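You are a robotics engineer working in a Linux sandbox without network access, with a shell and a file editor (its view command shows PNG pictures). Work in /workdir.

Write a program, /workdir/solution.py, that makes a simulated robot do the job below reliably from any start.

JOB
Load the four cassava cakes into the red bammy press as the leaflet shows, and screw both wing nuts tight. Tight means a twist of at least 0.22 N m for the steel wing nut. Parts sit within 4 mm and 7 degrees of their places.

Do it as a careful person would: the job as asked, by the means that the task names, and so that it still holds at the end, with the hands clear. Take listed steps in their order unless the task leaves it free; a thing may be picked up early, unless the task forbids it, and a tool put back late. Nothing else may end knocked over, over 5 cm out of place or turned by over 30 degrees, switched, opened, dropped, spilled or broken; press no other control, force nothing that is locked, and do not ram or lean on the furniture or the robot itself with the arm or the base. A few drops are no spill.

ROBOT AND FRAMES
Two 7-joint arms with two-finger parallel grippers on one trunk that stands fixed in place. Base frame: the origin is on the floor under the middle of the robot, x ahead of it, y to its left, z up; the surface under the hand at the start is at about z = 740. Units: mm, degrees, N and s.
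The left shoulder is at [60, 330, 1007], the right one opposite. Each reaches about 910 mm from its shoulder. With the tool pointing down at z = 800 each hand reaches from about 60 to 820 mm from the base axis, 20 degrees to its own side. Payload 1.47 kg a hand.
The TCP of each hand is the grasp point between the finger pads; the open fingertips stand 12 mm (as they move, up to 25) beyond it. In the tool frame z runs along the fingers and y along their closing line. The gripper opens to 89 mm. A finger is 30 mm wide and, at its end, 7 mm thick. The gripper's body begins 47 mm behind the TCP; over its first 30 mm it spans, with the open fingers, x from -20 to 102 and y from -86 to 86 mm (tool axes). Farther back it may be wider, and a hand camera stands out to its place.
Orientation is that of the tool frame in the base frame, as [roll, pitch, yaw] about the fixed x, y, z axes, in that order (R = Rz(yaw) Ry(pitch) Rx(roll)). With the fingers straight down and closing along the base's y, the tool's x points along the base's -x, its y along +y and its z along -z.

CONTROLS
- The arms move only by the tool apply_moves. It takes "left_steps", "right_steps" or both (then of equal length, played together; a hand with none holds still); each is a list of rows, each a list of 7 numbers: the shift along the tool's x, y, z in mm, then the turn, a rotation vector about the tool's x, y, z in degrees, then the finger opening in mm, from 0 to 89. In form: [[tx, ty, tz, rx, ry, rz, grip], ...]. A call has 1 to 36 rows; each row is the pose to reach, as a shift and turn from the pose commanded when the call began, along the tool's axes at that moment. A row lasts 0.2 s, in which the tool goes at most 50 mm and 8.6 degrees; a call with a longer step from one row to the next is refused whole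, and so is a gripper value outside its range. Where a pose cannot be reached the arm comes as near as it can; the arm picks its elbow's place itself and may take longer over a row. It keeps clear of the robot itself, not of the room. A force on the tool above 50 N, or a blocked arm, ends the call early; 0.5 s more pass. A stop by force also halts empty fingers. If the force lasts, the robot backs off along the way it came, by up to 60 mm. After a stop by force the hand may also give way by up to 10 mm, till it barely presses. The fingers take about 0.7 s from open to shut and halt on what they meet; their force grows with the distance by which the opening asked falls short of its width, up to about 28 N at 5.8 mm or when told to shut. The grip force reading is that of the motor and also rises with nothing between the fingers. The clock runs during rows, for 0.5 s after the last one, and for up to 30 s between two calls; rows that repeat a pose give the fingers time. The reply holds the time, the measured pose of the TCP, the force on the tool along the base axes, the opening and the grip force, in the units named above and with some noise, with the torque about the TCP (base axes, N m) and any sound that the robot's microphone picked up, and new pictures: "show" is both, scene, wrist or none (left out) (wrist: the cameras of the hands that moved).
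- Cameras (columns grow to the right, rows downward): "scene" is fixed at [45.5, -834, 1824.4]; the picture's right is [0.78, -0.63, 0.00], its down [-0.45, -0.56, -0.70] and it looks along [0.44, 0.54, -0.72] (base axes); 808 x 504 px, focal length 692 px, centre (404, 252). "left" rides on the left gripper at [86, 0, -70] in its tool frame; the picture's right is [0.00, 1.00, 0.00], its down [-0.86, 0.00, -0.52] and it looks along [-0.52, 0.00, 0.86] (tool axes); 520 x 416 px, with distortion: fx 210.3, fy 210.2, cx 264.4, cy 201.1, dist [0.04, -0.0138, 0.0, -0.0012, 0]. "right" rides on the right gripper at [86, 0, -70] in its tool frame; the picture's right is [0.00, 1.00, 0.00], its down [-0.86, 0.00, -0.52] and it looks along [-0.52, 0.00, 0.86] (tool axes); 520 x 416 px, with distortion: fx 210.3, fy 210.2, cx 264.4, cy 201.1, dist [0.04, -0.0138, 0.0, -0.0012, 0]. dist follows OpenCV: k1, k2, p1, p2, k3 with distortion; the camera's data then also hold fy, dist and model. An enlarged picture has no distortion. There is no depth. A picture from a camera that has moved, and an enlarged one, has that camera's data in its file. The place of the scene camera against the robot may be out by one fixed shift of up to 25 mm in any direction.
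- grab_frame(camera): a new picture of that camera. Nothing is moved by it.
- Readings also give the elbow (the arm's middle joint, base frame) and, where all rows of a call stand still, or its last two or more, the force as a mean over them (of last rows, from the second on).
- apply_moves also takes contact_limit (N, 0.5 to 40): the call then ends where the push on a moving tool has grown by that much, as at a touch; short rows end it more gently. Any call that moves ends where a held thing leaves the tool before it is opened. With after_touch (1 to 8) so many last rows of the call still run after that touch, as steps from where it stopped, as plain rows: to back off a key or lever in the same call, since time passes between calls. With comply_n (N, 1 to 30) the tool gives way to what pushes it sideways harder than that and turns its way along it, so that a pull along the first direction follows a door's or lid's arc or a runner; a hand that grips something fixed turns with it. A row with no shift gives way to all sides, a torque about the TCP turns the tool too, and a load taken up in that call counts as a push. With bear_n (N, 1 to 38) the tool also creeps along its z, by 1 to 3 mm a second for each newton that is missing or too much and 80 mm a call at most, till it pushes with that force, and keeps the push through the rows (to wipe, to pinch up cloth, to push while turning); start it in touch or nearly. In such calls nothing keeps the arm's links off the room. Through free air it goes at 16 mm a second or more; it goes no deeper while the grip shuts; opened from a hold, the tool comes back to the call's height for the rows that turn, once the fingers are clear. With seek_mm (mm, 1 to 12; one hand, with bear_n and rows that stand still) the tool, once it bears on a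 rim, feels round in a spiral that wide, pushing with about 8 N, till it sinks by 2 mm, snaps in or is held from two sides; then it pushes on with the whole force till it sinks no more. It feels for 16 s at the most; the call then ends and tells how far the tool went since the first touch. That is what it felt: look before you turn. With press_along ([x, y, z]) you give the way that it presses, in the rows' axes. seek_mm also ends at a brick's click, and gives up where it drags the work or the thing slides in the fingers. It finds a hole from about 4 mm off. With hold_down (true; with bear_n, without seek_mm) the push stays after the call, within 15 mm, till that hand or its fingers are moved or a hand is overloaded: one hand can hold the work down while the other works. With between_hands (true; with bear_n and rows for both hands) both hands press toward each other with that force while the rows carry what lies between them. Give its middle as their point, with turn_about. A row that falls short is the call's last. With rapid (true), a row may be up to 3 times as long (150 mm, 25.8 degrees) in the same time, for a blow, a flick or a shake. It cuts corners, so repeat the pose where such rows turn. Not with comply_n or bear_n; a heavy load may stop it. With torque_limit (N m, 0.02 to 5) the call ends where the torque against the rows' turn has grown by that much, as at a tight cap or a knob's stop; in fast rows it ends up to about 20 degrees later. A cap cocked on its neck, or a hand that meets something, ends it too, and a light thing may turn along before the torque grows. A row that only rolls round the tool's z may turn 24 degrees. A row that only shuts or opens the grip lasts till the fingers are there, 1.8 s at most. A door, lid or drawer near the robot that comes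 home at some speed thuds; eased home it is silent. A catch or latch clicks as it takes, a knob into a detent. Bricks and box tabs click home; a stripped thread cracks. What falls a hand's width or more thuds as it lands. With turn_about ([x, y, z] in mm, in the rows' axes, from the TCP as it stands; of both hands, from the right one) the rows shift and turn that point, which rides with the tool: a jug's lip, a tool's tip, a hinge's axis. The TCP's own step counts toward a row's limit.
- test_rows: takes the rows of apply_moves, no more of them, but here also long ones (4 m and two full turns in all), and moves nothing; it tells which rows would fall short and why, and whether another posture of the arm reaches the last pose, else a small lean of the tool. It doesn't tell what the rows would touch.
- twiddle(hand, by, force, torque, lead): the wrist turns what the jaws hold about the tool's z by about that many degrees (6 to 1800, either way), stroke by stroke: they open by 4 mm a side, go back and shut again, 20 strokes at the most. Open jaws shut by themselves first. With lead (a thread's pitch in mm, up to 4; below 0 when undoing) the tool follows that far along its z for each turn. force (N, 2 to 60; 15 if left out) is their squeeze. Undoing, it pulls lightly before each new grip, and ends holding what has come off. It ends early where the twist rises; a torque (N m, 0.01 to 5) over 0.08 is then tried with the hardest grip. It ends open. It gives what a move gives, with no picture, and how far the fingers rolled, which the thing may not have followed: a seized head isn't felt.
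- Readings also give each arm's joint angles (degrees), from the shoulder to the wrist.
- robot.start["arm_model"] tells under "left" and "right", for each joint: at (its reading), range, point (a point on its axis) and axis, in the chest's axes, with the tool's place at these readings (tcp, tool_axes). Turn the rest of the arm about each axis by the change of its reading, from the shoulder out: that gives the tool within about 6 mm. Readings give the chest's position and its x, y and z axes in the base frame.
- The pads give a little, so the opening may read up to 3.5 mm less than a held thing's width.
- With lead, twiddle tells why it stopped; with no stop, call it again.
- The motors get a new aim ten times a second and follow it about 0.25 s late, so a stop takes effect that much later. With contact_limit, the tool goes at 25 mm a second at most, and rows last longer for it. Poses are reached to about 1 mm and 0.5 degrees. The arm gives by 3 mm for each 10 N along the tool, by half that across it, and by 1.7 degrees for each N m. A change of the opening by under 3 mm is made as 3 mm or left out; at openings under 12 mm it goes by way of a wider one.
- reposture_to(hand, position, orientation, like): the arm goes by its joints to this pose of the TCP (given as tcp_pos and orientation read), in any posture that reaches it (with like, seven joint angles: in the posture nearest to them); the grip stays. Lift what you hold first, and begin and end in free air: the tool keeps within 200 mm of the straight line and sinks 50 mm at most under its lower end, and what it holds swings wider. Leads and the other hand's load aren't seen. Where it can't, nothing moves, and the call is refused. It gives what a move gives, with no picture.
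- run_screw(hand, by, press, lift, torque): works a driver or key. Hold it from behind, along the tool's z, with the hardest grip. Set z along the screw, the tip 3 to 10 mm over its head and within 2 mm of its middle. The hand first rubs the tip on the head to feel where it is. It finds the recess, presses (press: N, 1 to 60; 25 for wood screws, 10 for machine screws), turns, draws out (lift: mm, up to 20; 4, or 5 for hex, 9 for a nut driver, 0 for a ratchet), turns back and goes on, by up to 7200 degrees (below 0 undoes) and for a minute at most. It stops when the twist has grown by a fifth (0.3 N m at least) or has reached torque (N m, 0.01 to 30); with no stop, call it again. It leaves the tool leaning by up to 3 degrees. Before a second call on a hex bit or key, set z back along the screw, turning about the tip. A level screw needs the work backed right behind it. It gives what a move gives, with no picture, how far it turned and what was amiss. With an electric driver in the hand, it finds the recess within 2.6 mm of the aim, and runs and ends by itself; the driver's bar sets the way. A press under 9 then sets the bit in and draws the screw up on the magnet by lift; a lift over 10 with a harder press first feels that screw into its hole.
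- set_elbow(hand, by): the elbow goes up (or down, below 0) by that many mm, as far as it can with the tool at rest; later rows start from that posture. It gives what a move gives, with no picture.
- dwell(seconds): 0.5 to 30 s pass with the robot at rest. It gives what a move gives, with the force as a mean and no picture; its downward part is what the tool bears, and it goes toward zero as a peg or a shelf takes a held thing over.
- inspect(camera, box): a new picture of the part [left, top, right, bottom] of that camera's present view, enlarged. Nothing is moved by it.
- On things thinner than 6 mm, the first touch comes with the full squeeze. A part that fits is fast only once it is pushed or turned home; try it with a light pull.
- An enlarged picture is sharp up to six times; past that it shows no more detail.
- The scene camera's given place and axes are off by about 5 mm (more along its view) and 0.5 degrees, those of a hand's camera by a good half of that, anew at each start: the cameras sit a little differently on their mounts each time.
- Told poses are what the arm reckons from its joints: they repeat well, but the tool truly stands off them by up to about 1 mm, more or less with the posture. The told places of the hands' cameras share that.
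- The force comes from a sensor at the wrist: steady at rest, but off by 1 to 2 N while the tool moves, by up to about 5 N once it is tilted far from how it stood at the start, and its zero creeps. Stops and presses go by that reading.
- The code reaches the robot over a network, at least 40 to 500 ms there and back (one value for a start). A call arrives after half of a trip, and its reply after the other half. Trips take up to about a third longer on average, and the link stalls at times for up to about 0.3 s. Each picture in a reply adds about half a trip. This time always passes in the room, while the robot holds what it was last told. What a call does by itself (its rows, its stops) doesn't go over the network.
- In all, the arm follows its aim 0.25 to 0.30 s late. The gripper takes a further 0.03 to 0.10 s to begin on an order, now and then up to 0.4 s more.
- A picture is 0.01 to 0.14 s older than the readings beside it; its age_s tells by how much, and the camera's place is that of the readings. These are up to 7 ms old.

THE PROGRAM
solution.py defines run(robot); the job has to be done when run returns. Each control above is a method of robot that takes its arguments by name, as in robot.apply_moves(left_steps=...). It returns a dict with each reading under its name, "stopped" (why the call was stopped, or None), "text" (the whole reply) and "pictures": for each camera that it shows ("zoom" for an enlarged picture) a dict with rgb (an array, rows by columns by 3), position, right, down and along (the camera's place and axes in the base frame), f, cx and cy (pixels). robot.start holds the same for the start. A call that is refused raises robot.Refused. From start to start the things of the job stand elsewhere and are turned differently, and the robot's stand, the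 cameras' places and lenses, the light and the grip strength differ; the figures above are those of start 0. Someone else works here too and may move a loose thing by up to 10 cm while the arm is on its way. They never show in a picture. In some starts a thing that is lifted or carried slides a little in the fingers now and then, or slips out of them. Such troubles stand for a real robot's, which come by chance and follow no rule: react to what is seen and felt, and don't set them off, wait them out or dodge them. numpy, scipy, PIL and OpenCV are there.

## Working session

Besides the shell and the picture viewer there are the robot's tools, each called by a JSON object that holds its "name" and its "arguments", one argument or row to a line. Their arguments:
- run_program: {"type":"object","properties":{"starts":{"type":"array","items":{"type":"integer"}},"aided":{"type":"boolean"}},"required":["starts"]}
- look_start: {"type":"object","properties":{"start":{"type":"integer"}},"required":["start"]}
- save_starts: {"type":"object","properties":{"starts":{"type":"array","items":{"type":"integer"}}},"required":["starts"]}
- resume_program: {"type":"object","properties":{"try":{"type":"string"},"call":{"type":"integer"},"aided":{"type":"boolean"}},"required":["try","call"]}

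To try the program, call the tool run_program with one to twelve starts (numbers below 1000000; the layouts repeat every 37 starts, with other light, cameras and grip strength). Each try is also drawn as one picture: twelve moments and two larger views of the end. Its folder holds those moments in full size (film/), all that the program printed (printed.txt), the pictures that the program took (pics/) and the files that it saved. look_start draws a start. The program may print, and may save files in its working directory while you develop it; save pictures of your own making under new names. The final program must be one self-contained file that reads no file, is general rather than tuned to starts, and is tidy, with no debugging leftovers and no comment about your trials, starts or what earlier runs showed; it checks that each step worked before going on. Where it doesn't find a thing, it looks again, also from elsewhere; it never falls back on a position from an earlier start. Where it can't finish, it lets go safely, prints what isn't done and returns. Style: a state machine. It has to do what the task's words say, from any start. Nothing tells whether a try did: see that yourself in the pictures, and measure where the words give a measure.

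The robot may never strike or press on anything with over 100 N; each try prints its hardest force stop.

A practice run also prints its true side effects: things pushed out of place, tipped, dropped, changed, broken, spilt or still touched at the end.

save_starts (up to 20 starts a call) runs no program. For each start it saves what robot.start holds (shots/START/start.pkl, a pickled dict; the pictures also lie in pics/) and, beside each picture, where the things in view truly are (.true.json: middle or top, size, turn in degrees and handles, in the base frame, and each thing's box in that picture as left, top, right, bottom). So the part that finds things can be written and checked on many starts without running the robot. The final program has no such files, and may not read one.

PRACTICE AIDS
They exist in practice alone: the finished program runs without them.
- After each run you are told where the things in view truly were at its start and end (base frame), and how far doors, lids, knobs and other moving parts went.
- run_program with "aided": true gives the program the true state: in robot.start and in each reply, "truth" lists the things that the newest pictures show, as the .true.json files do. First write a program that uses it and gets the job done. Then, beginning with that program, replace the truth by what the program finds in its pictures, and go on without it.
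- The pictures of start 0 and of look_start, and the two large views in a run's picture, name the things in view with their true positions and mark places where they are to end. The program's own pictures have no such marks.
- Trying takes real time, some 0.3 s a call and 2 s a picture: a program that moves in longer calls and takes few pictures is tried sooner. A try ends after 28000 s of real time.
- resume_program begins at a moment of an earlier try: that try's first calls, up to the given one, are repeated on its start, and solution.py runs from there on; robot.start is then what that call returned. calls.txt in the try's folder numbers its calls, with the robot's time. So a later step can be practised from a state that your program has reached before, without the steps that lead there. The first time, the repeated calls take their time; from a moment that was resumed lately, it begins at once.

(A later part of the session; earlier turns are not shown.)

View /workdir/runs/034_start85/film.png

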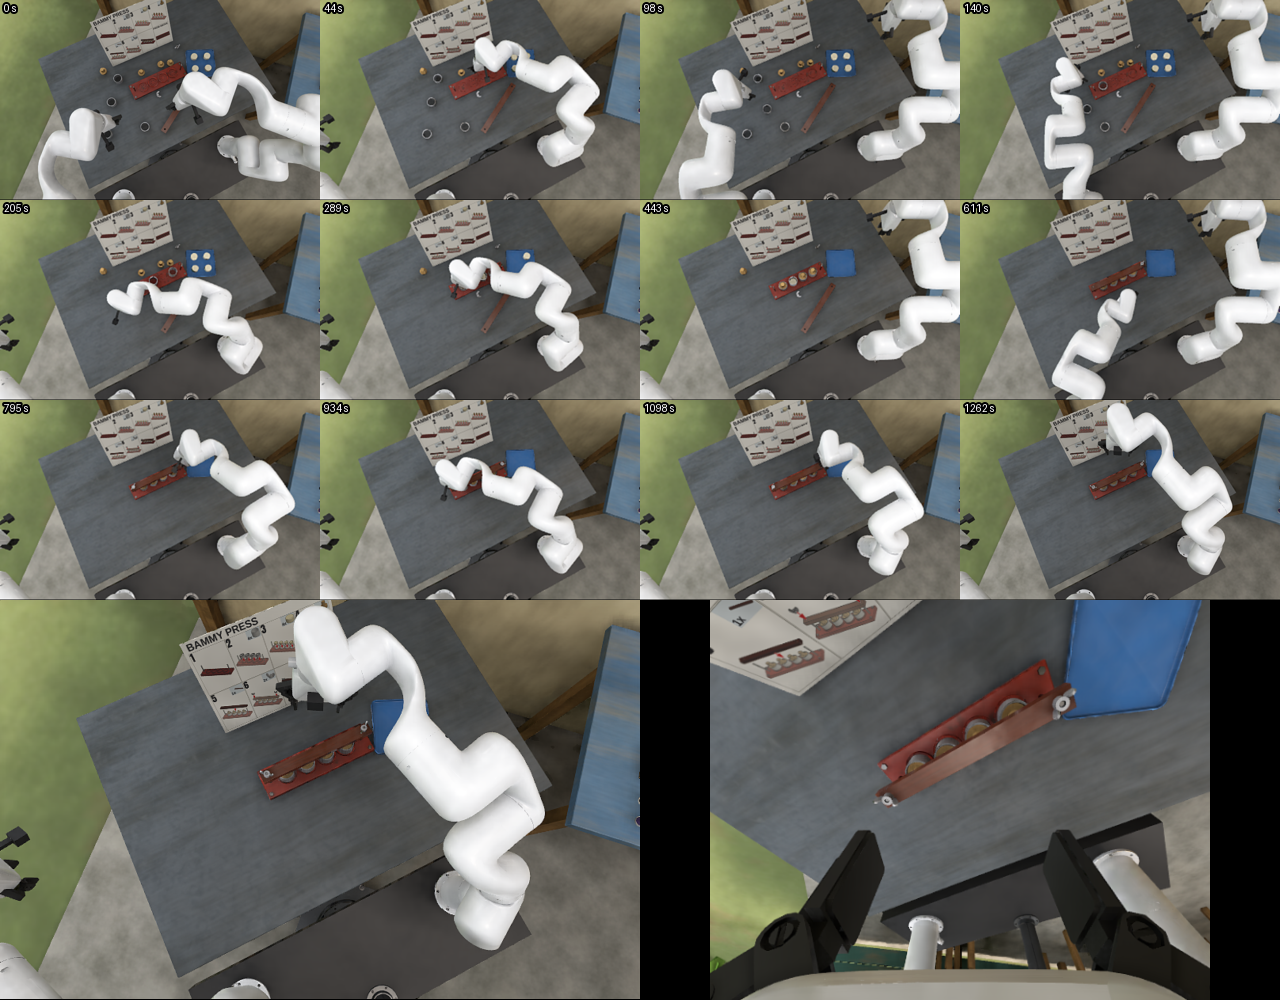

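```bash
cd /workdir; wc -l src/*.py; cat src/d_world.py
```

```text
   134 src/a_head.py
   210 src/b_shapes.py
   168 src/c_view.py
   409 src/d_world.py
   287 src/e_hand.py
   295 src/f_plan.py
   512 src/g_job.py
  2015 total
# ---------------------------------------------------------------- what stands on the table

COUNT = {"ring": 4, "cake": 4, "plunger": 4, "bar": 1, "nut": 2}
# In the press: the height of a part's foot, and of the rim that it has to pass.
FOOT = {"ring": PLATE_TOP, "cake": PLATE_TOP, "plunger": 782.0, "bar": 822.0, "nut": 846.6}
RIM = {"ring": RIM_TOP, "cake": 796.0, "plunger": 796.0, "bar": STUD_TOP, "nut": STUD_TOP}
# How a part can lie when it has fallen over: the lean of its axis, and its roll about that axis.
FALLEN = {"ring": ((90, 0),), "cake": ((90, 0),), "plunger": ((90, 0), (111, 0)),
          "nut": ((90, 0), (90, 19), (90, -19), (122, 0))}
GOOD_FIT, FAIR_FIT = 0.55, 0.48

Patch = namedtuple("Patch", "at size area pixels")

CELL = 3.0
MAP = np.stack(np.meshgrid(np.arange(150, 1080, CELL), np.arange(-990, 690, CELL), 0.0, indexing="ij"), -1)[:, :, 0]


def top_view(views, test, z):
    """A map of the level z: the share of views whose colour there passes the test (NaN: unseen)."""
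    votes, seen = np.zeros(MAP.shape[:2]), np.zeros(MAP.shape[:2])
    for view in views:
        pixels = view.project(MAP + z * UP)
        inside = view.contains(pixels)
        votes += inside * test(*np.moveaxis(view.sample(view.field("colour"), pixels), -1, 0))
        seen += inside
    return np.where(seen > 0, votes / np.maximum(seen, 1), np.nan)


def best_rectangle(image, half_length, half_width, angles, allowed=True):
    """The pose of the rectangle that best fits a patch of a map, its middle where allowed, and how well it does."""
    image = np.nan_to_num(image, nan=0.3).astype(np.float32)
    reach = int((np.hypot(half_length, half_width) + 20) / CELL)
    line = np.arange(-reach, reach + 1) * CELL
    grid = np.stack(np.meshgrid(line, line, 0.0, indexing="ij"), -1)[:, :, 0]

    def match(angle):
        outside = (np.abs(grid @ about_z(angle))[..., :2] - (half_length, half_width)).max(-1)
        inner = np.clip(0.5 - outside / CELL, 0, 1) * (outside > -20)
        band = np.clip(0.5 + outside / CELL, 0, 1) * (outside < 14)
        scores = cv2.filter2D(image, -1, (inner / inner.sum() - band / band.sum()).astype(np.float32)) * allowed
        return scores.max(), angle, np.unravel_index(scores.argmax(), scores.shape)

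    rough = max(match(angle) for angle in angles)[1]
    score, angle, cell = max(match(angle) for angle in rough + np.arange(-2.5, 2.6, 0.5))
    return Pose(MAP[cell] + TABLE * UP, about_z(angle)), score


def drain_holes(view, press):
    """The drain holes that a picture shows: their places on the press and their pixels."""
    red, scale = cv2.GaussianBlur(view.rgb[..., 0], (0, 0), 0.6), view.scale(press.p)
    darkness = (1 - red / (cv2.medianBlur(red, 2 * int(5 * scale) + 1) + 1.0)).astype(np.float32)
    spots = np.minimum(cv2.GaussianBlur(darkness, (0, 0), 0.6 * scale), 0.25)
    shifts, places, pixels = disc(13, 0.6), [], []
    for seat in SEATS:
        holes = toward(np.arange(0.0, 360, 60)) * DRAIN_RADIUS + (seat, 0, PLATE_TOP - TABLE)
        shift = shifts[view.sample(spots, view.project(press(holes) + shifts[:, None])).sum(1).argmax()]
        found = []
        for hole in holes:
            pixel, reach = view.project(press(hole) + shift), int(3.6 * view.scale(press(hole))) + 1
            if view.contains(pixel, reach + 1):
                u, v = pixel.round().astype(int) - reach
                patch = darkness[v:v + 2 * reach + 1, u:u + 2 * reach + 1]
                weights = np.clip(patch / max(patch.max(), 1e-3) - 0.35, 0, 0.4)
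                if patch.max() > 0.2 and weights.sum() - weights[1:-1, 1:-1].sum() < 0.1:
                    found.append((hole, np.tensordot(np.indices(patch.shape)[::-1], weights, 2) / weights.sum() + (u, v)))
        if len(found) >= 4:
            places += [hole for hole, _ in found]
            pixels += [pixel for _, pixel in found]
    return np.array(places), np.array(pixels)


def looks_like(view, kind, pose):
    """Whether the picture has the colour of this kind of part where it would be, or the bar's holes."""
    covered = view.cover(SHAPES[kind].solids, pose)
    if not covered.any():
        return False
    if kind == "bar":
        return view.fit(SHAPES["bar end"], pose, (1, 1, 0.01, 0.01, 0.01, 0.01)).quality > 0.4
    if kind == "cake" and np.median(view.field("colour")[covered]) < 0.95:
        return False
    red, _, blue = np.median(view.field("soft")[covered], axis=0) + 4
    low, high = {"plunger": (1.35, 9), "cake": (0.85, 1.6), "nut": (0.6, 1.45)}.get(kind, (0, 99))
    return low < red / blue < high


def foreign(view, bed, scale):
    """Mask of what lies on the red press or the brown bar and is not of its colour."""
    red, green, blue = np.moveaxis(np.log(view.field("colour")), -1, 0)
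    kernel = np.ones((int(5 * scale) + 1,) * 2, np.uint8)
    bed = cv2.erode(bed.astype(np.uint8), kernel) > 0
    if not bed.any():
        return bed
    pale = red - green < 0.35 * np.median((red - green)[bed])
    yellow = green - blue > np.median((green - blue)[bed]) + 0.25
    return cv2.morphologyEx((bed & (pale | yellow)).astype(np.uint8), cv2.MORPH_OPEN, kernel[::2, ::2]) > 0


def without_lines(view, mask):
    """The mask of edges without the long straight ones, such as those of shadows."""
    blur = 12 * np.clip(view.scale(view.lift(view.limits / 2, TABLE)), 1, 4)
    weights = np.dstack([unit(view.field("grain")) * mask[..., None], mask]).astype(np.float32)
    weights = cv2.GaussianBlur(weights, (0, 0), blur)
    return mask & (flat_norm(weights) < 0.8 * weights[..., 2])


def stood_up(pose, rest=0.0):
    """The pose turned about its foot, the shortest way, until only this rest of a lean is left."""
    return pose.turned(turn(unit(np.cross(pose.axis, UP)) * (pose.lean - rest)), pose.p)


class Part:
    """A ring, cake, plunger, bar or nut; slot is its place in the press once it sits there."""

    def __init__(self, kind, pose, sharpness=0.0, slot=None, propped=False):
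        self.kind, self.shape, self.pose = kind, SHAPES[kind], pose
        self.sharpness, self.slot, self.propped, self.last_view = sharpness, slot, propped, None

    @property
    def middle(self):
        return self.pose(self.shape.middle)

    @property
    def upright(self):
        return self.pose.lean < 25


class World:
    """The press, the tray, the leaflet and the parts, as the pictures have shown them."""

    def __init__(self):
        self.fixtures, self.parts = {}, []

    @property
    def press(self):
        return self.fixtures["press"]

    def loose(self, kind=None):
        return [part for part in self.parts if part.slot is None and kind in (None, part.kind)]

    def seated(self, kind):
        return {part.slot: part for part in self.parts if part.kind == kind and part.slot is not None}

    def free_slots(self, kind):
        return [slot for slot in range(COUNT[kind]) if slot not in self.seated(kind)]

    def missing(self):
        return [kind for kind, count in COUNT.items() if sum(p.kind == kind for p in self.parts) < count]
< truncated lines 199-214 >
... limit."""
        flat = points.reshape(-1, 3)
        result = np.full(len(flat), float(limit))
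        low = np.flatnonzero(flat[:, 2] < STUD_TOP + 30 + limit)
        for shape, pose in self.bodies(without):
            corners = pose(shape.corners)
            near = low if corners[:, 2].max() < STUD_TOP + 30 else np.arange(len(flat))
            for axis in (1, 0, 2):
                values = flat[near, axis]
                near = near[(values > corners[:, axis].min() - limit) & (values < corners[:, axis].max() + limit)]
            if len(near):
                result[near] = np.minimum(result[near], shape.distance(pose.local(flat[near]), limit))
        return result.reshape(points.shape[:-1])

    def refined(self, views, name, pose):
        """The pose of a large thing by its edges, in the view that shows most of them."""
        fits = [view.locate(SHAPES[name], [pose], 6, screens=self.screens(pose.p, but=[SHAPES[name]]))
                for view in views if len(view.visible(SHAPES[name], pose)[0]) > 30]
        fits = [fit for fit in fits if fit.quality > GOOD_FIT and fit.pose.gap(pose)[0] < 10]
        return max(fits, key=lambda fit: fit.quality * fit.count).pose if fits else pose

    def find_fixtures(self, views):
        """Finds the press, the tray and the leaflet by colour and size."""
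        if "press" not in self.fixtures:
            red = top_view(views, lambda r, g, b: r > 1.5 * np.maximum(g, b), PLATE_TOP - 2)
            pose, score = best_rectangle(red, *PLATE_HALF, np.arange(0, 180, 4.0))
            if score < 0.5:
                return
            self.fixtures["press"] = self.refined(views, "press", pose)

        blue = top_view(views, lambda r, g, b: b > 1.5 * r, TRAY_TOP - 3)
        pose, score = best_rectangle(blue, TRAY_HALF, TRAY_HALF, np.arange(0, 90, 4.0), self.on_table(MAP, 40))
        if score > 0.4:
            self.fixtures["tray"] = self.refined(views, "tray", pose)

        white = top_view(views, lambda r, g, b: np.minimum(r, b) > 1.3, TABLE)
        pose, score = best_rectangle(white, LEAFLET_WIDTH / 2, 7, np.arange(-150, -30, 4.0), self.on_table(MAP, 40))
        if score > 0.3:
            self.fixtures["leaflet"] = self.refined(views, "leaflet", pose @ Pose([0, -7, 0]))

    def find_bar(self, views):
        """Finds the bar, while it is loose, by colour and size."""
        if self.seated("bar"):
            return
        self.parts = [part for part in self.parts if part.kind != "bar"]
        brown = top_view(views, lambda r, g, b: r > 1.12 * g, TABLE + 15)
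        brown[(np.abs(self.press.local(MAP)[..., :2]) < np.add(PLATE_HALF, 6)).all(-1)] = 0
        pose, score = best_rectangle(brown, 172, 18, np.arange(0, 180, 4.0), self.on_table(MAP, 10))
        if score > 0.5:
            self.parts.append(Part("bar", self.refined(views, "bar", pose)))

    def on_table(self, points, margin=0.0):
        return (np.abs(points - self.press.p)[..., :2] < WORKPLACE - margin).all(-1)

    def slot_pose(self, kind, slot):
        ring = self.seated("ring").get(slot) if kind in ("cake", "plunger") else None
        place = ring.pose.p if ring else self.press(({"bar": (0,), "nut": STUDS}.get(kind, SEATS)[slot], 0, 0))
        return Pose([place[0], place[1], FOOT[kind]], self.press.R)

    def sight_ring(self, view, slot, screens):
        """Measures a seated ring anew, since each camera has small errors of its own."""
        ring = self.seated("ring")[slot]
        screens = screens + [(part.shape, part.pose) for part in self.parts if part.slot is not None and part is not ring]
        fit = view.locate(ring.shape, [ring.pose], 5, (3, 3, 0.8, 0.01, 0.01, 0.01), screens)
        note("target", round(fit.quality, 2), fit.count, fit.pose.p - ring.pose.p)  #dev
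        draw(view, ring.shape, fit.pose, screens, True)  #dev
        if fit.quality > GOOD_FIT:
            ring.pose = Pose([*fit.pose.p[:2], FOOT["ring"]])

    def in_slot(self, view, kind, slot):
        """The part of this kind, if the view shows one sitting squarely in this slot."""
        if kind in ("cake", "plunger"):
            self.sight_ring(view, slot, [(SHAPES[kind], self.slot_pose(kind, slot))])
        shape, seat = SHAPES["cake top" if kind == "cake" else kind], self.slot_pose(kind, slot)
        screens = [(part.shape, part.pose) for part in self.parts if part.slot is not None and part.kind != kind]
        poses = [seat @ Pose(np.zeros(3), about_z(angle)) for angle in (range(0, 180, 4) if kind == "nut" else [0])]
        lean = 5 if kind == "nut" else 0.4 if kind == "bar" else 1
        play = 2.5 if kind in ("cake", "plunger") else 4.5
        fit = view.locate(shape, poses, play, (1.5, 1.5, 1.5, lean, lean, 10 if kind == "nut" else 0.5), screens)
        note("in slot", kind, slot, round(fit.quality, 2), fit.count, fit.pose.p - seat.p, "lean", round(fit.pose.lean, 1))  #dev
        draw(view, shape, fit.pose, screens)  #dev
        square = (flat_distance(fit.pose.p, seat.p) < play + 1 and abs(fit.pose.p[2] - seat.p[2]) < 4
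                  and fit.pose.lean < 3 + 2 * lean)
        needed = {"cake": 0.82, "bar": FAIR_FIT}.get(kind, 0.6)
        if square and fit.quality > needed and fit.count > 20 and (kind != "cake" or self.filled(view, slot)):
            return Part(kind, Pose([*fit.pose.p[:2], seat.p[2]], stood_up(fit.pose).R), slot=slot)
        return None

    def filled(self, view, slot):
        """Whether something hides the red floor of a seated ring."""
        ring = self.seated("ring")[slot]
        floor = disc(19, 2) + 0.5 * UP
        pixels = view.project(ring.pose(floor[~ring.shape.hides(floor, ring.pose.local(view.eye))]))
        pixels = pixels[view.contains(pixels)]
        if len(pixels) < 20:
            return False
        red, green, _ = view.sample(view.field("colour"), pixels[None])[0].T
        return np.mean(red > 1.25 * green) < 0.3

    def rest_poses(self, kind, at, fallen, turns=None):
        shape, floor = SHAPES[kind], self.floor(at)
        if fallen:
            turns = turns or range(0, 180 if kind in ("ring", "cake") else 360, 15)
            return [shape.resting(about_z(a) @ turn([lean, 0, 0]) @ about_z(roll), at, floor)
                    for lean, roll in FALLEN[kind] for a in turns]
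        return [shape.resting(about_z(a), at, floor) for a in (range(0, 180, 6) if kind == "nut" else [0])]

    def recognise(self, view, kind, poses, radius, freedom=None, without=None):
        """The best fit of a loose part near these poses; its quality is 0 if the colour is wrong."""
        shape = SHAPES[kind]
        if freedom is None and poses[0].lean > 25:
            freedom = (20, 20, 0.5, 4, 4, 20)
        elif freedom is None:
            freedom = ON_THE_FLAT if kind in ("nut", "bar") else SLIDING
        fit = view.locate(shape, poses, radius, freedom, self.screens(poses[0].p, without))
        seen = fit.count > (0.4 if without else 0.6) * len(shape.outline(fit.pose, view.eye)[0])
        return fit if seen and looks_like(view, kind, fit.pose) else fit._replace(quality=0.0)

    def clutter(self, view):
        """Mask of what a picture shows besides the known things."""
        mask = view.field("edge") > max(6.0, 2.6 * view.field("floor"))
        beds = [(SHAPES["press"], self.press)] + [(part.shape, part.pose) for part in self.parts if part.kind == "bar"]
        for shape, pose in beds:
            mask &= ~view.cover(shape.solids, pose, 3.5)
            if self.missing():
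                mask |= foreign(view, view.cover(shape.solids[:1], pose), view.scale(pose.p))
        mask &= ~view.cover(SHAPES["press"].solids[5:], self.press, 3.5)
        for shape, pose in view.screens + self.bodies():
            if all(shape is not bed for bed, _ in beds):
                mask &= ~view.cover(shape.solids[1:] if shape is SHAPES["tray"] else shape.solids, pose, 3.5)
        return mask

    def refit(self, view, part):
        """The fit of a known part in this view, also if it has rolled, tipped or settled since."""
        poses = [part.pose]
        if not part.upright and not part.propped:
            poses += self.rest_poses(part.kind, part.middle, True, [heading(part.pose.axis) + 90])
        fit = self.recognise(view, part.kind, poses, 10, FREELY if part.propped else None, part)
        for fallen in (False, True) if part.propped or (part.kind == "nut" and fit.quality < 0.7) else ():
            flat = self.recognise(view, part.kind, self.rest_poses(part.kind, part.middle, fallen), 10, None, part)
            if flat.quality > max(FAIR_FIT, fit.quality - 0.15 * part.propped):
                fit, part.propped = flat, False
        return fit

    def observe(self, view):
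        """Brings the loose parts up to date: those that are there, gone or new in this view."""
        doubted = []
        for part in self.loose():
            inside = view.contains(view.project(part.pose(part.shape.corners)))
            if (inside.mean() < 0.45 and not view.contains(view.project(part.middle))
                    or view.scale(part.middle) < 0.6 or angle_between(view.eye - part.middle, UP) > 72):
                continue
            fit = self.refit(view, part)
            if fit.quality > (FAIR_FIT if part.propped or part.kind == "nut" else GOOD_FIT):
                part.last_view = view
                sharpness = view.scale(part.middle) * fit.quality * np.sqrt(fit.count)
                if sharpness > 0.7 * part.sharpness or fit.pose.gap(part.pose)[0] > 2:
                    part.pose, part.sharpness = fit.pose, sharpness
            elif part.kind != "bar" and inside.all() and fit.count > 0.75 * len(part.shape.outline(fit.pose, view.eye)[0]):
                doubted.append(part)
        self.parts = [part for part in self.parts if part not in doubted]
        self.find_small_things(view)
        clutter = self.clutter(view)
        self.parts += [part for part in doubted
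                       if clutter[view.cover(part.shape.solids, part.pose, 1)].mean() > 0.12]

    def patches(self, view):
        """The unexplained patches of a picture, the largest first."""
        mask = without_lines(view, self.clutter(view)).astype(np.uint8)
        count, labels = cv2.connectedComponents(cv2.dilate(mask, np.ones((7, 7), np.uint8)))
        found = []
        for label in range(1, count):
            pixels = np.nonzero((labels == label) & (mask > 0))
            spots = view.lift(np.c_[pixels[::-1]], TABLE + 18)
            at = (spots.min(0) + spots.max(0)) / 2
            patch = Patch(at, flat_norm(spots - at).max(), len(spots) / view.scale(at) ** 2, pixels)
            if 7 < patch.size < 110 and patch.area > 30 and self.on_table(at):
                found.append(patch)
        return sorted(found, key=lambda patch: -patch.area)

    def find_small_things(self, view, lost=None):
        """Tries the outlines of the small parts on each patch; of a lost kind, in any pose."""
        tried = []
        while len(tried) < (4 if lost else 30) and lost in (None, *self.missing()):
            fresh = [patch for patch in self.patches(view) if all(flat_distance(patch.at, old) > 3 for old in tried)]
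            if not fresh:
                return
            tried.append(fresh[0].at)
            part = self.identify_lost(view, lost, fresh[0]) if lost else self.identify(view, fresh[0])
            if part:
                part.last_view = view
                self.parts.append(part)

    def flat_fit(self, view, patch, kind, fallen):
        """The fit of a part that rests on the table or the tray at this patch; of quality 0 if it cannot be."""
        shape, radius = SHAPES[kind], max(12, patch.size - 8) if kind == "nut" else max(22, patch.size)
        fit = self.recognise(view, kind, self.rest_poses(kind, patch.at, fallen), radius)
        middle = fit.pose(shape.middle)
        possible = self.distance(middle[None], 12)[0] > 4 and self.on_table(middle)
        if kind == "nut":
            # Its small outline also fits a piece of a larger thing, so it has to explain the patch.
            possible = (possible and view.contains(view.project(fit.pose(shape.corners))).all()
                        and view.cover(shape.solids, fit.pose, 4)[patch.pixels].mean() > 0.8)
        return fit._replace(quality=fit.quality * possible)

    def identify(self, view, patch):
        """The part that rests flat at this patch, if there is one."""
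        rounds = [([("ring", False), ("cake", False), ("plunger", False)], 0.78),
                  ([("nut", False), ("nut", True)], GOOD_FIT),
                  ([(kind, True) for kind in ("ring", "cake", "plunger") if kind in self.missing()], 0.7)]
        fits = []
        for trials, needed in rounds:
            fits += [(kind, self.flat_fit(view, patch, kind, fallen)) for kind, fallen in trials]
            good = [(kind, fit) for kind, fit in fits if fit.quality > needed]
            if good:
                kind, fit = max(good, key=lambda pair: pair[1].quality ** 4 * pair[1].count)
                return Part(kind, fit.pose, view.scale(patch.at) * fit.quality * np.sqrt(fit.count))
        return None

    def identify_lost(self, view, kind, patch):
        """A lost part at this patch: one that shows only faintly, lies on top of something or leans on it."""
        flat = max((self.flat_fit(view, patch, kind, fallen) for fallen in (False, True)), key=lambda fit: fit.quality)
        if flat.quality > FAIR_FIT:
            return Part(kind, flat.pose)
        shape, fits = SHAPES[kind], []
        leans = np.arange(0, 91 if kind in ("ring", "cake") else 181, 22.5)
        axes = [about_z(a) @ turn([lean, 0, 0]) @ about_z(spin) for lean in leans
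                for a in (range(0, 360, 30) if lean % 180 else [0])
                for spin in ([0] if kind != "nut" else (0, 60, 120) if lean % 180 else range(0, 180, 20))]
        for level in (TABLE + 4, PLATE_TOP + 3, RIM["cake"], FOOT["bar"] + 18):
            middle = view.lift(view.project(patch.at), level + shape.middle[2] + 2)
            if level < PLATE_TOP or self.distance(middle[None], 60)[0] < shape.size + 12:
                poses = [Pose(middle - R @ shape.middle, R) for R in axes]
                fit = self.recognise(view, kind, poses, max(16, patch.size - 10), FREELY)
                corners = fit.pose(shape.corners)
                gap = min(corners[:, 2].min() - TABLE, self.distance(corners, 30).min())
                note("propped", kind, level, round(fit.quality, 2), fit.count, fit.pose(shape.middle), round(fit.pose.lean), "gap", round(gap, 1))  #dev
                if fit.quality > FAIR_FIT and -5 < gap < 10:
                    fits.append(fit)
        if not fits:
            return None
        pose = max(fits, key=lambda fit: fit.quality).pose
        if kind in ("ring", "cake") and pose.lean > 90:
            pose = pose.turned(turn(180 * pose.R[:, 0]), pose(shape.middle))
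        return Part(kind, pose, propped=True)
```

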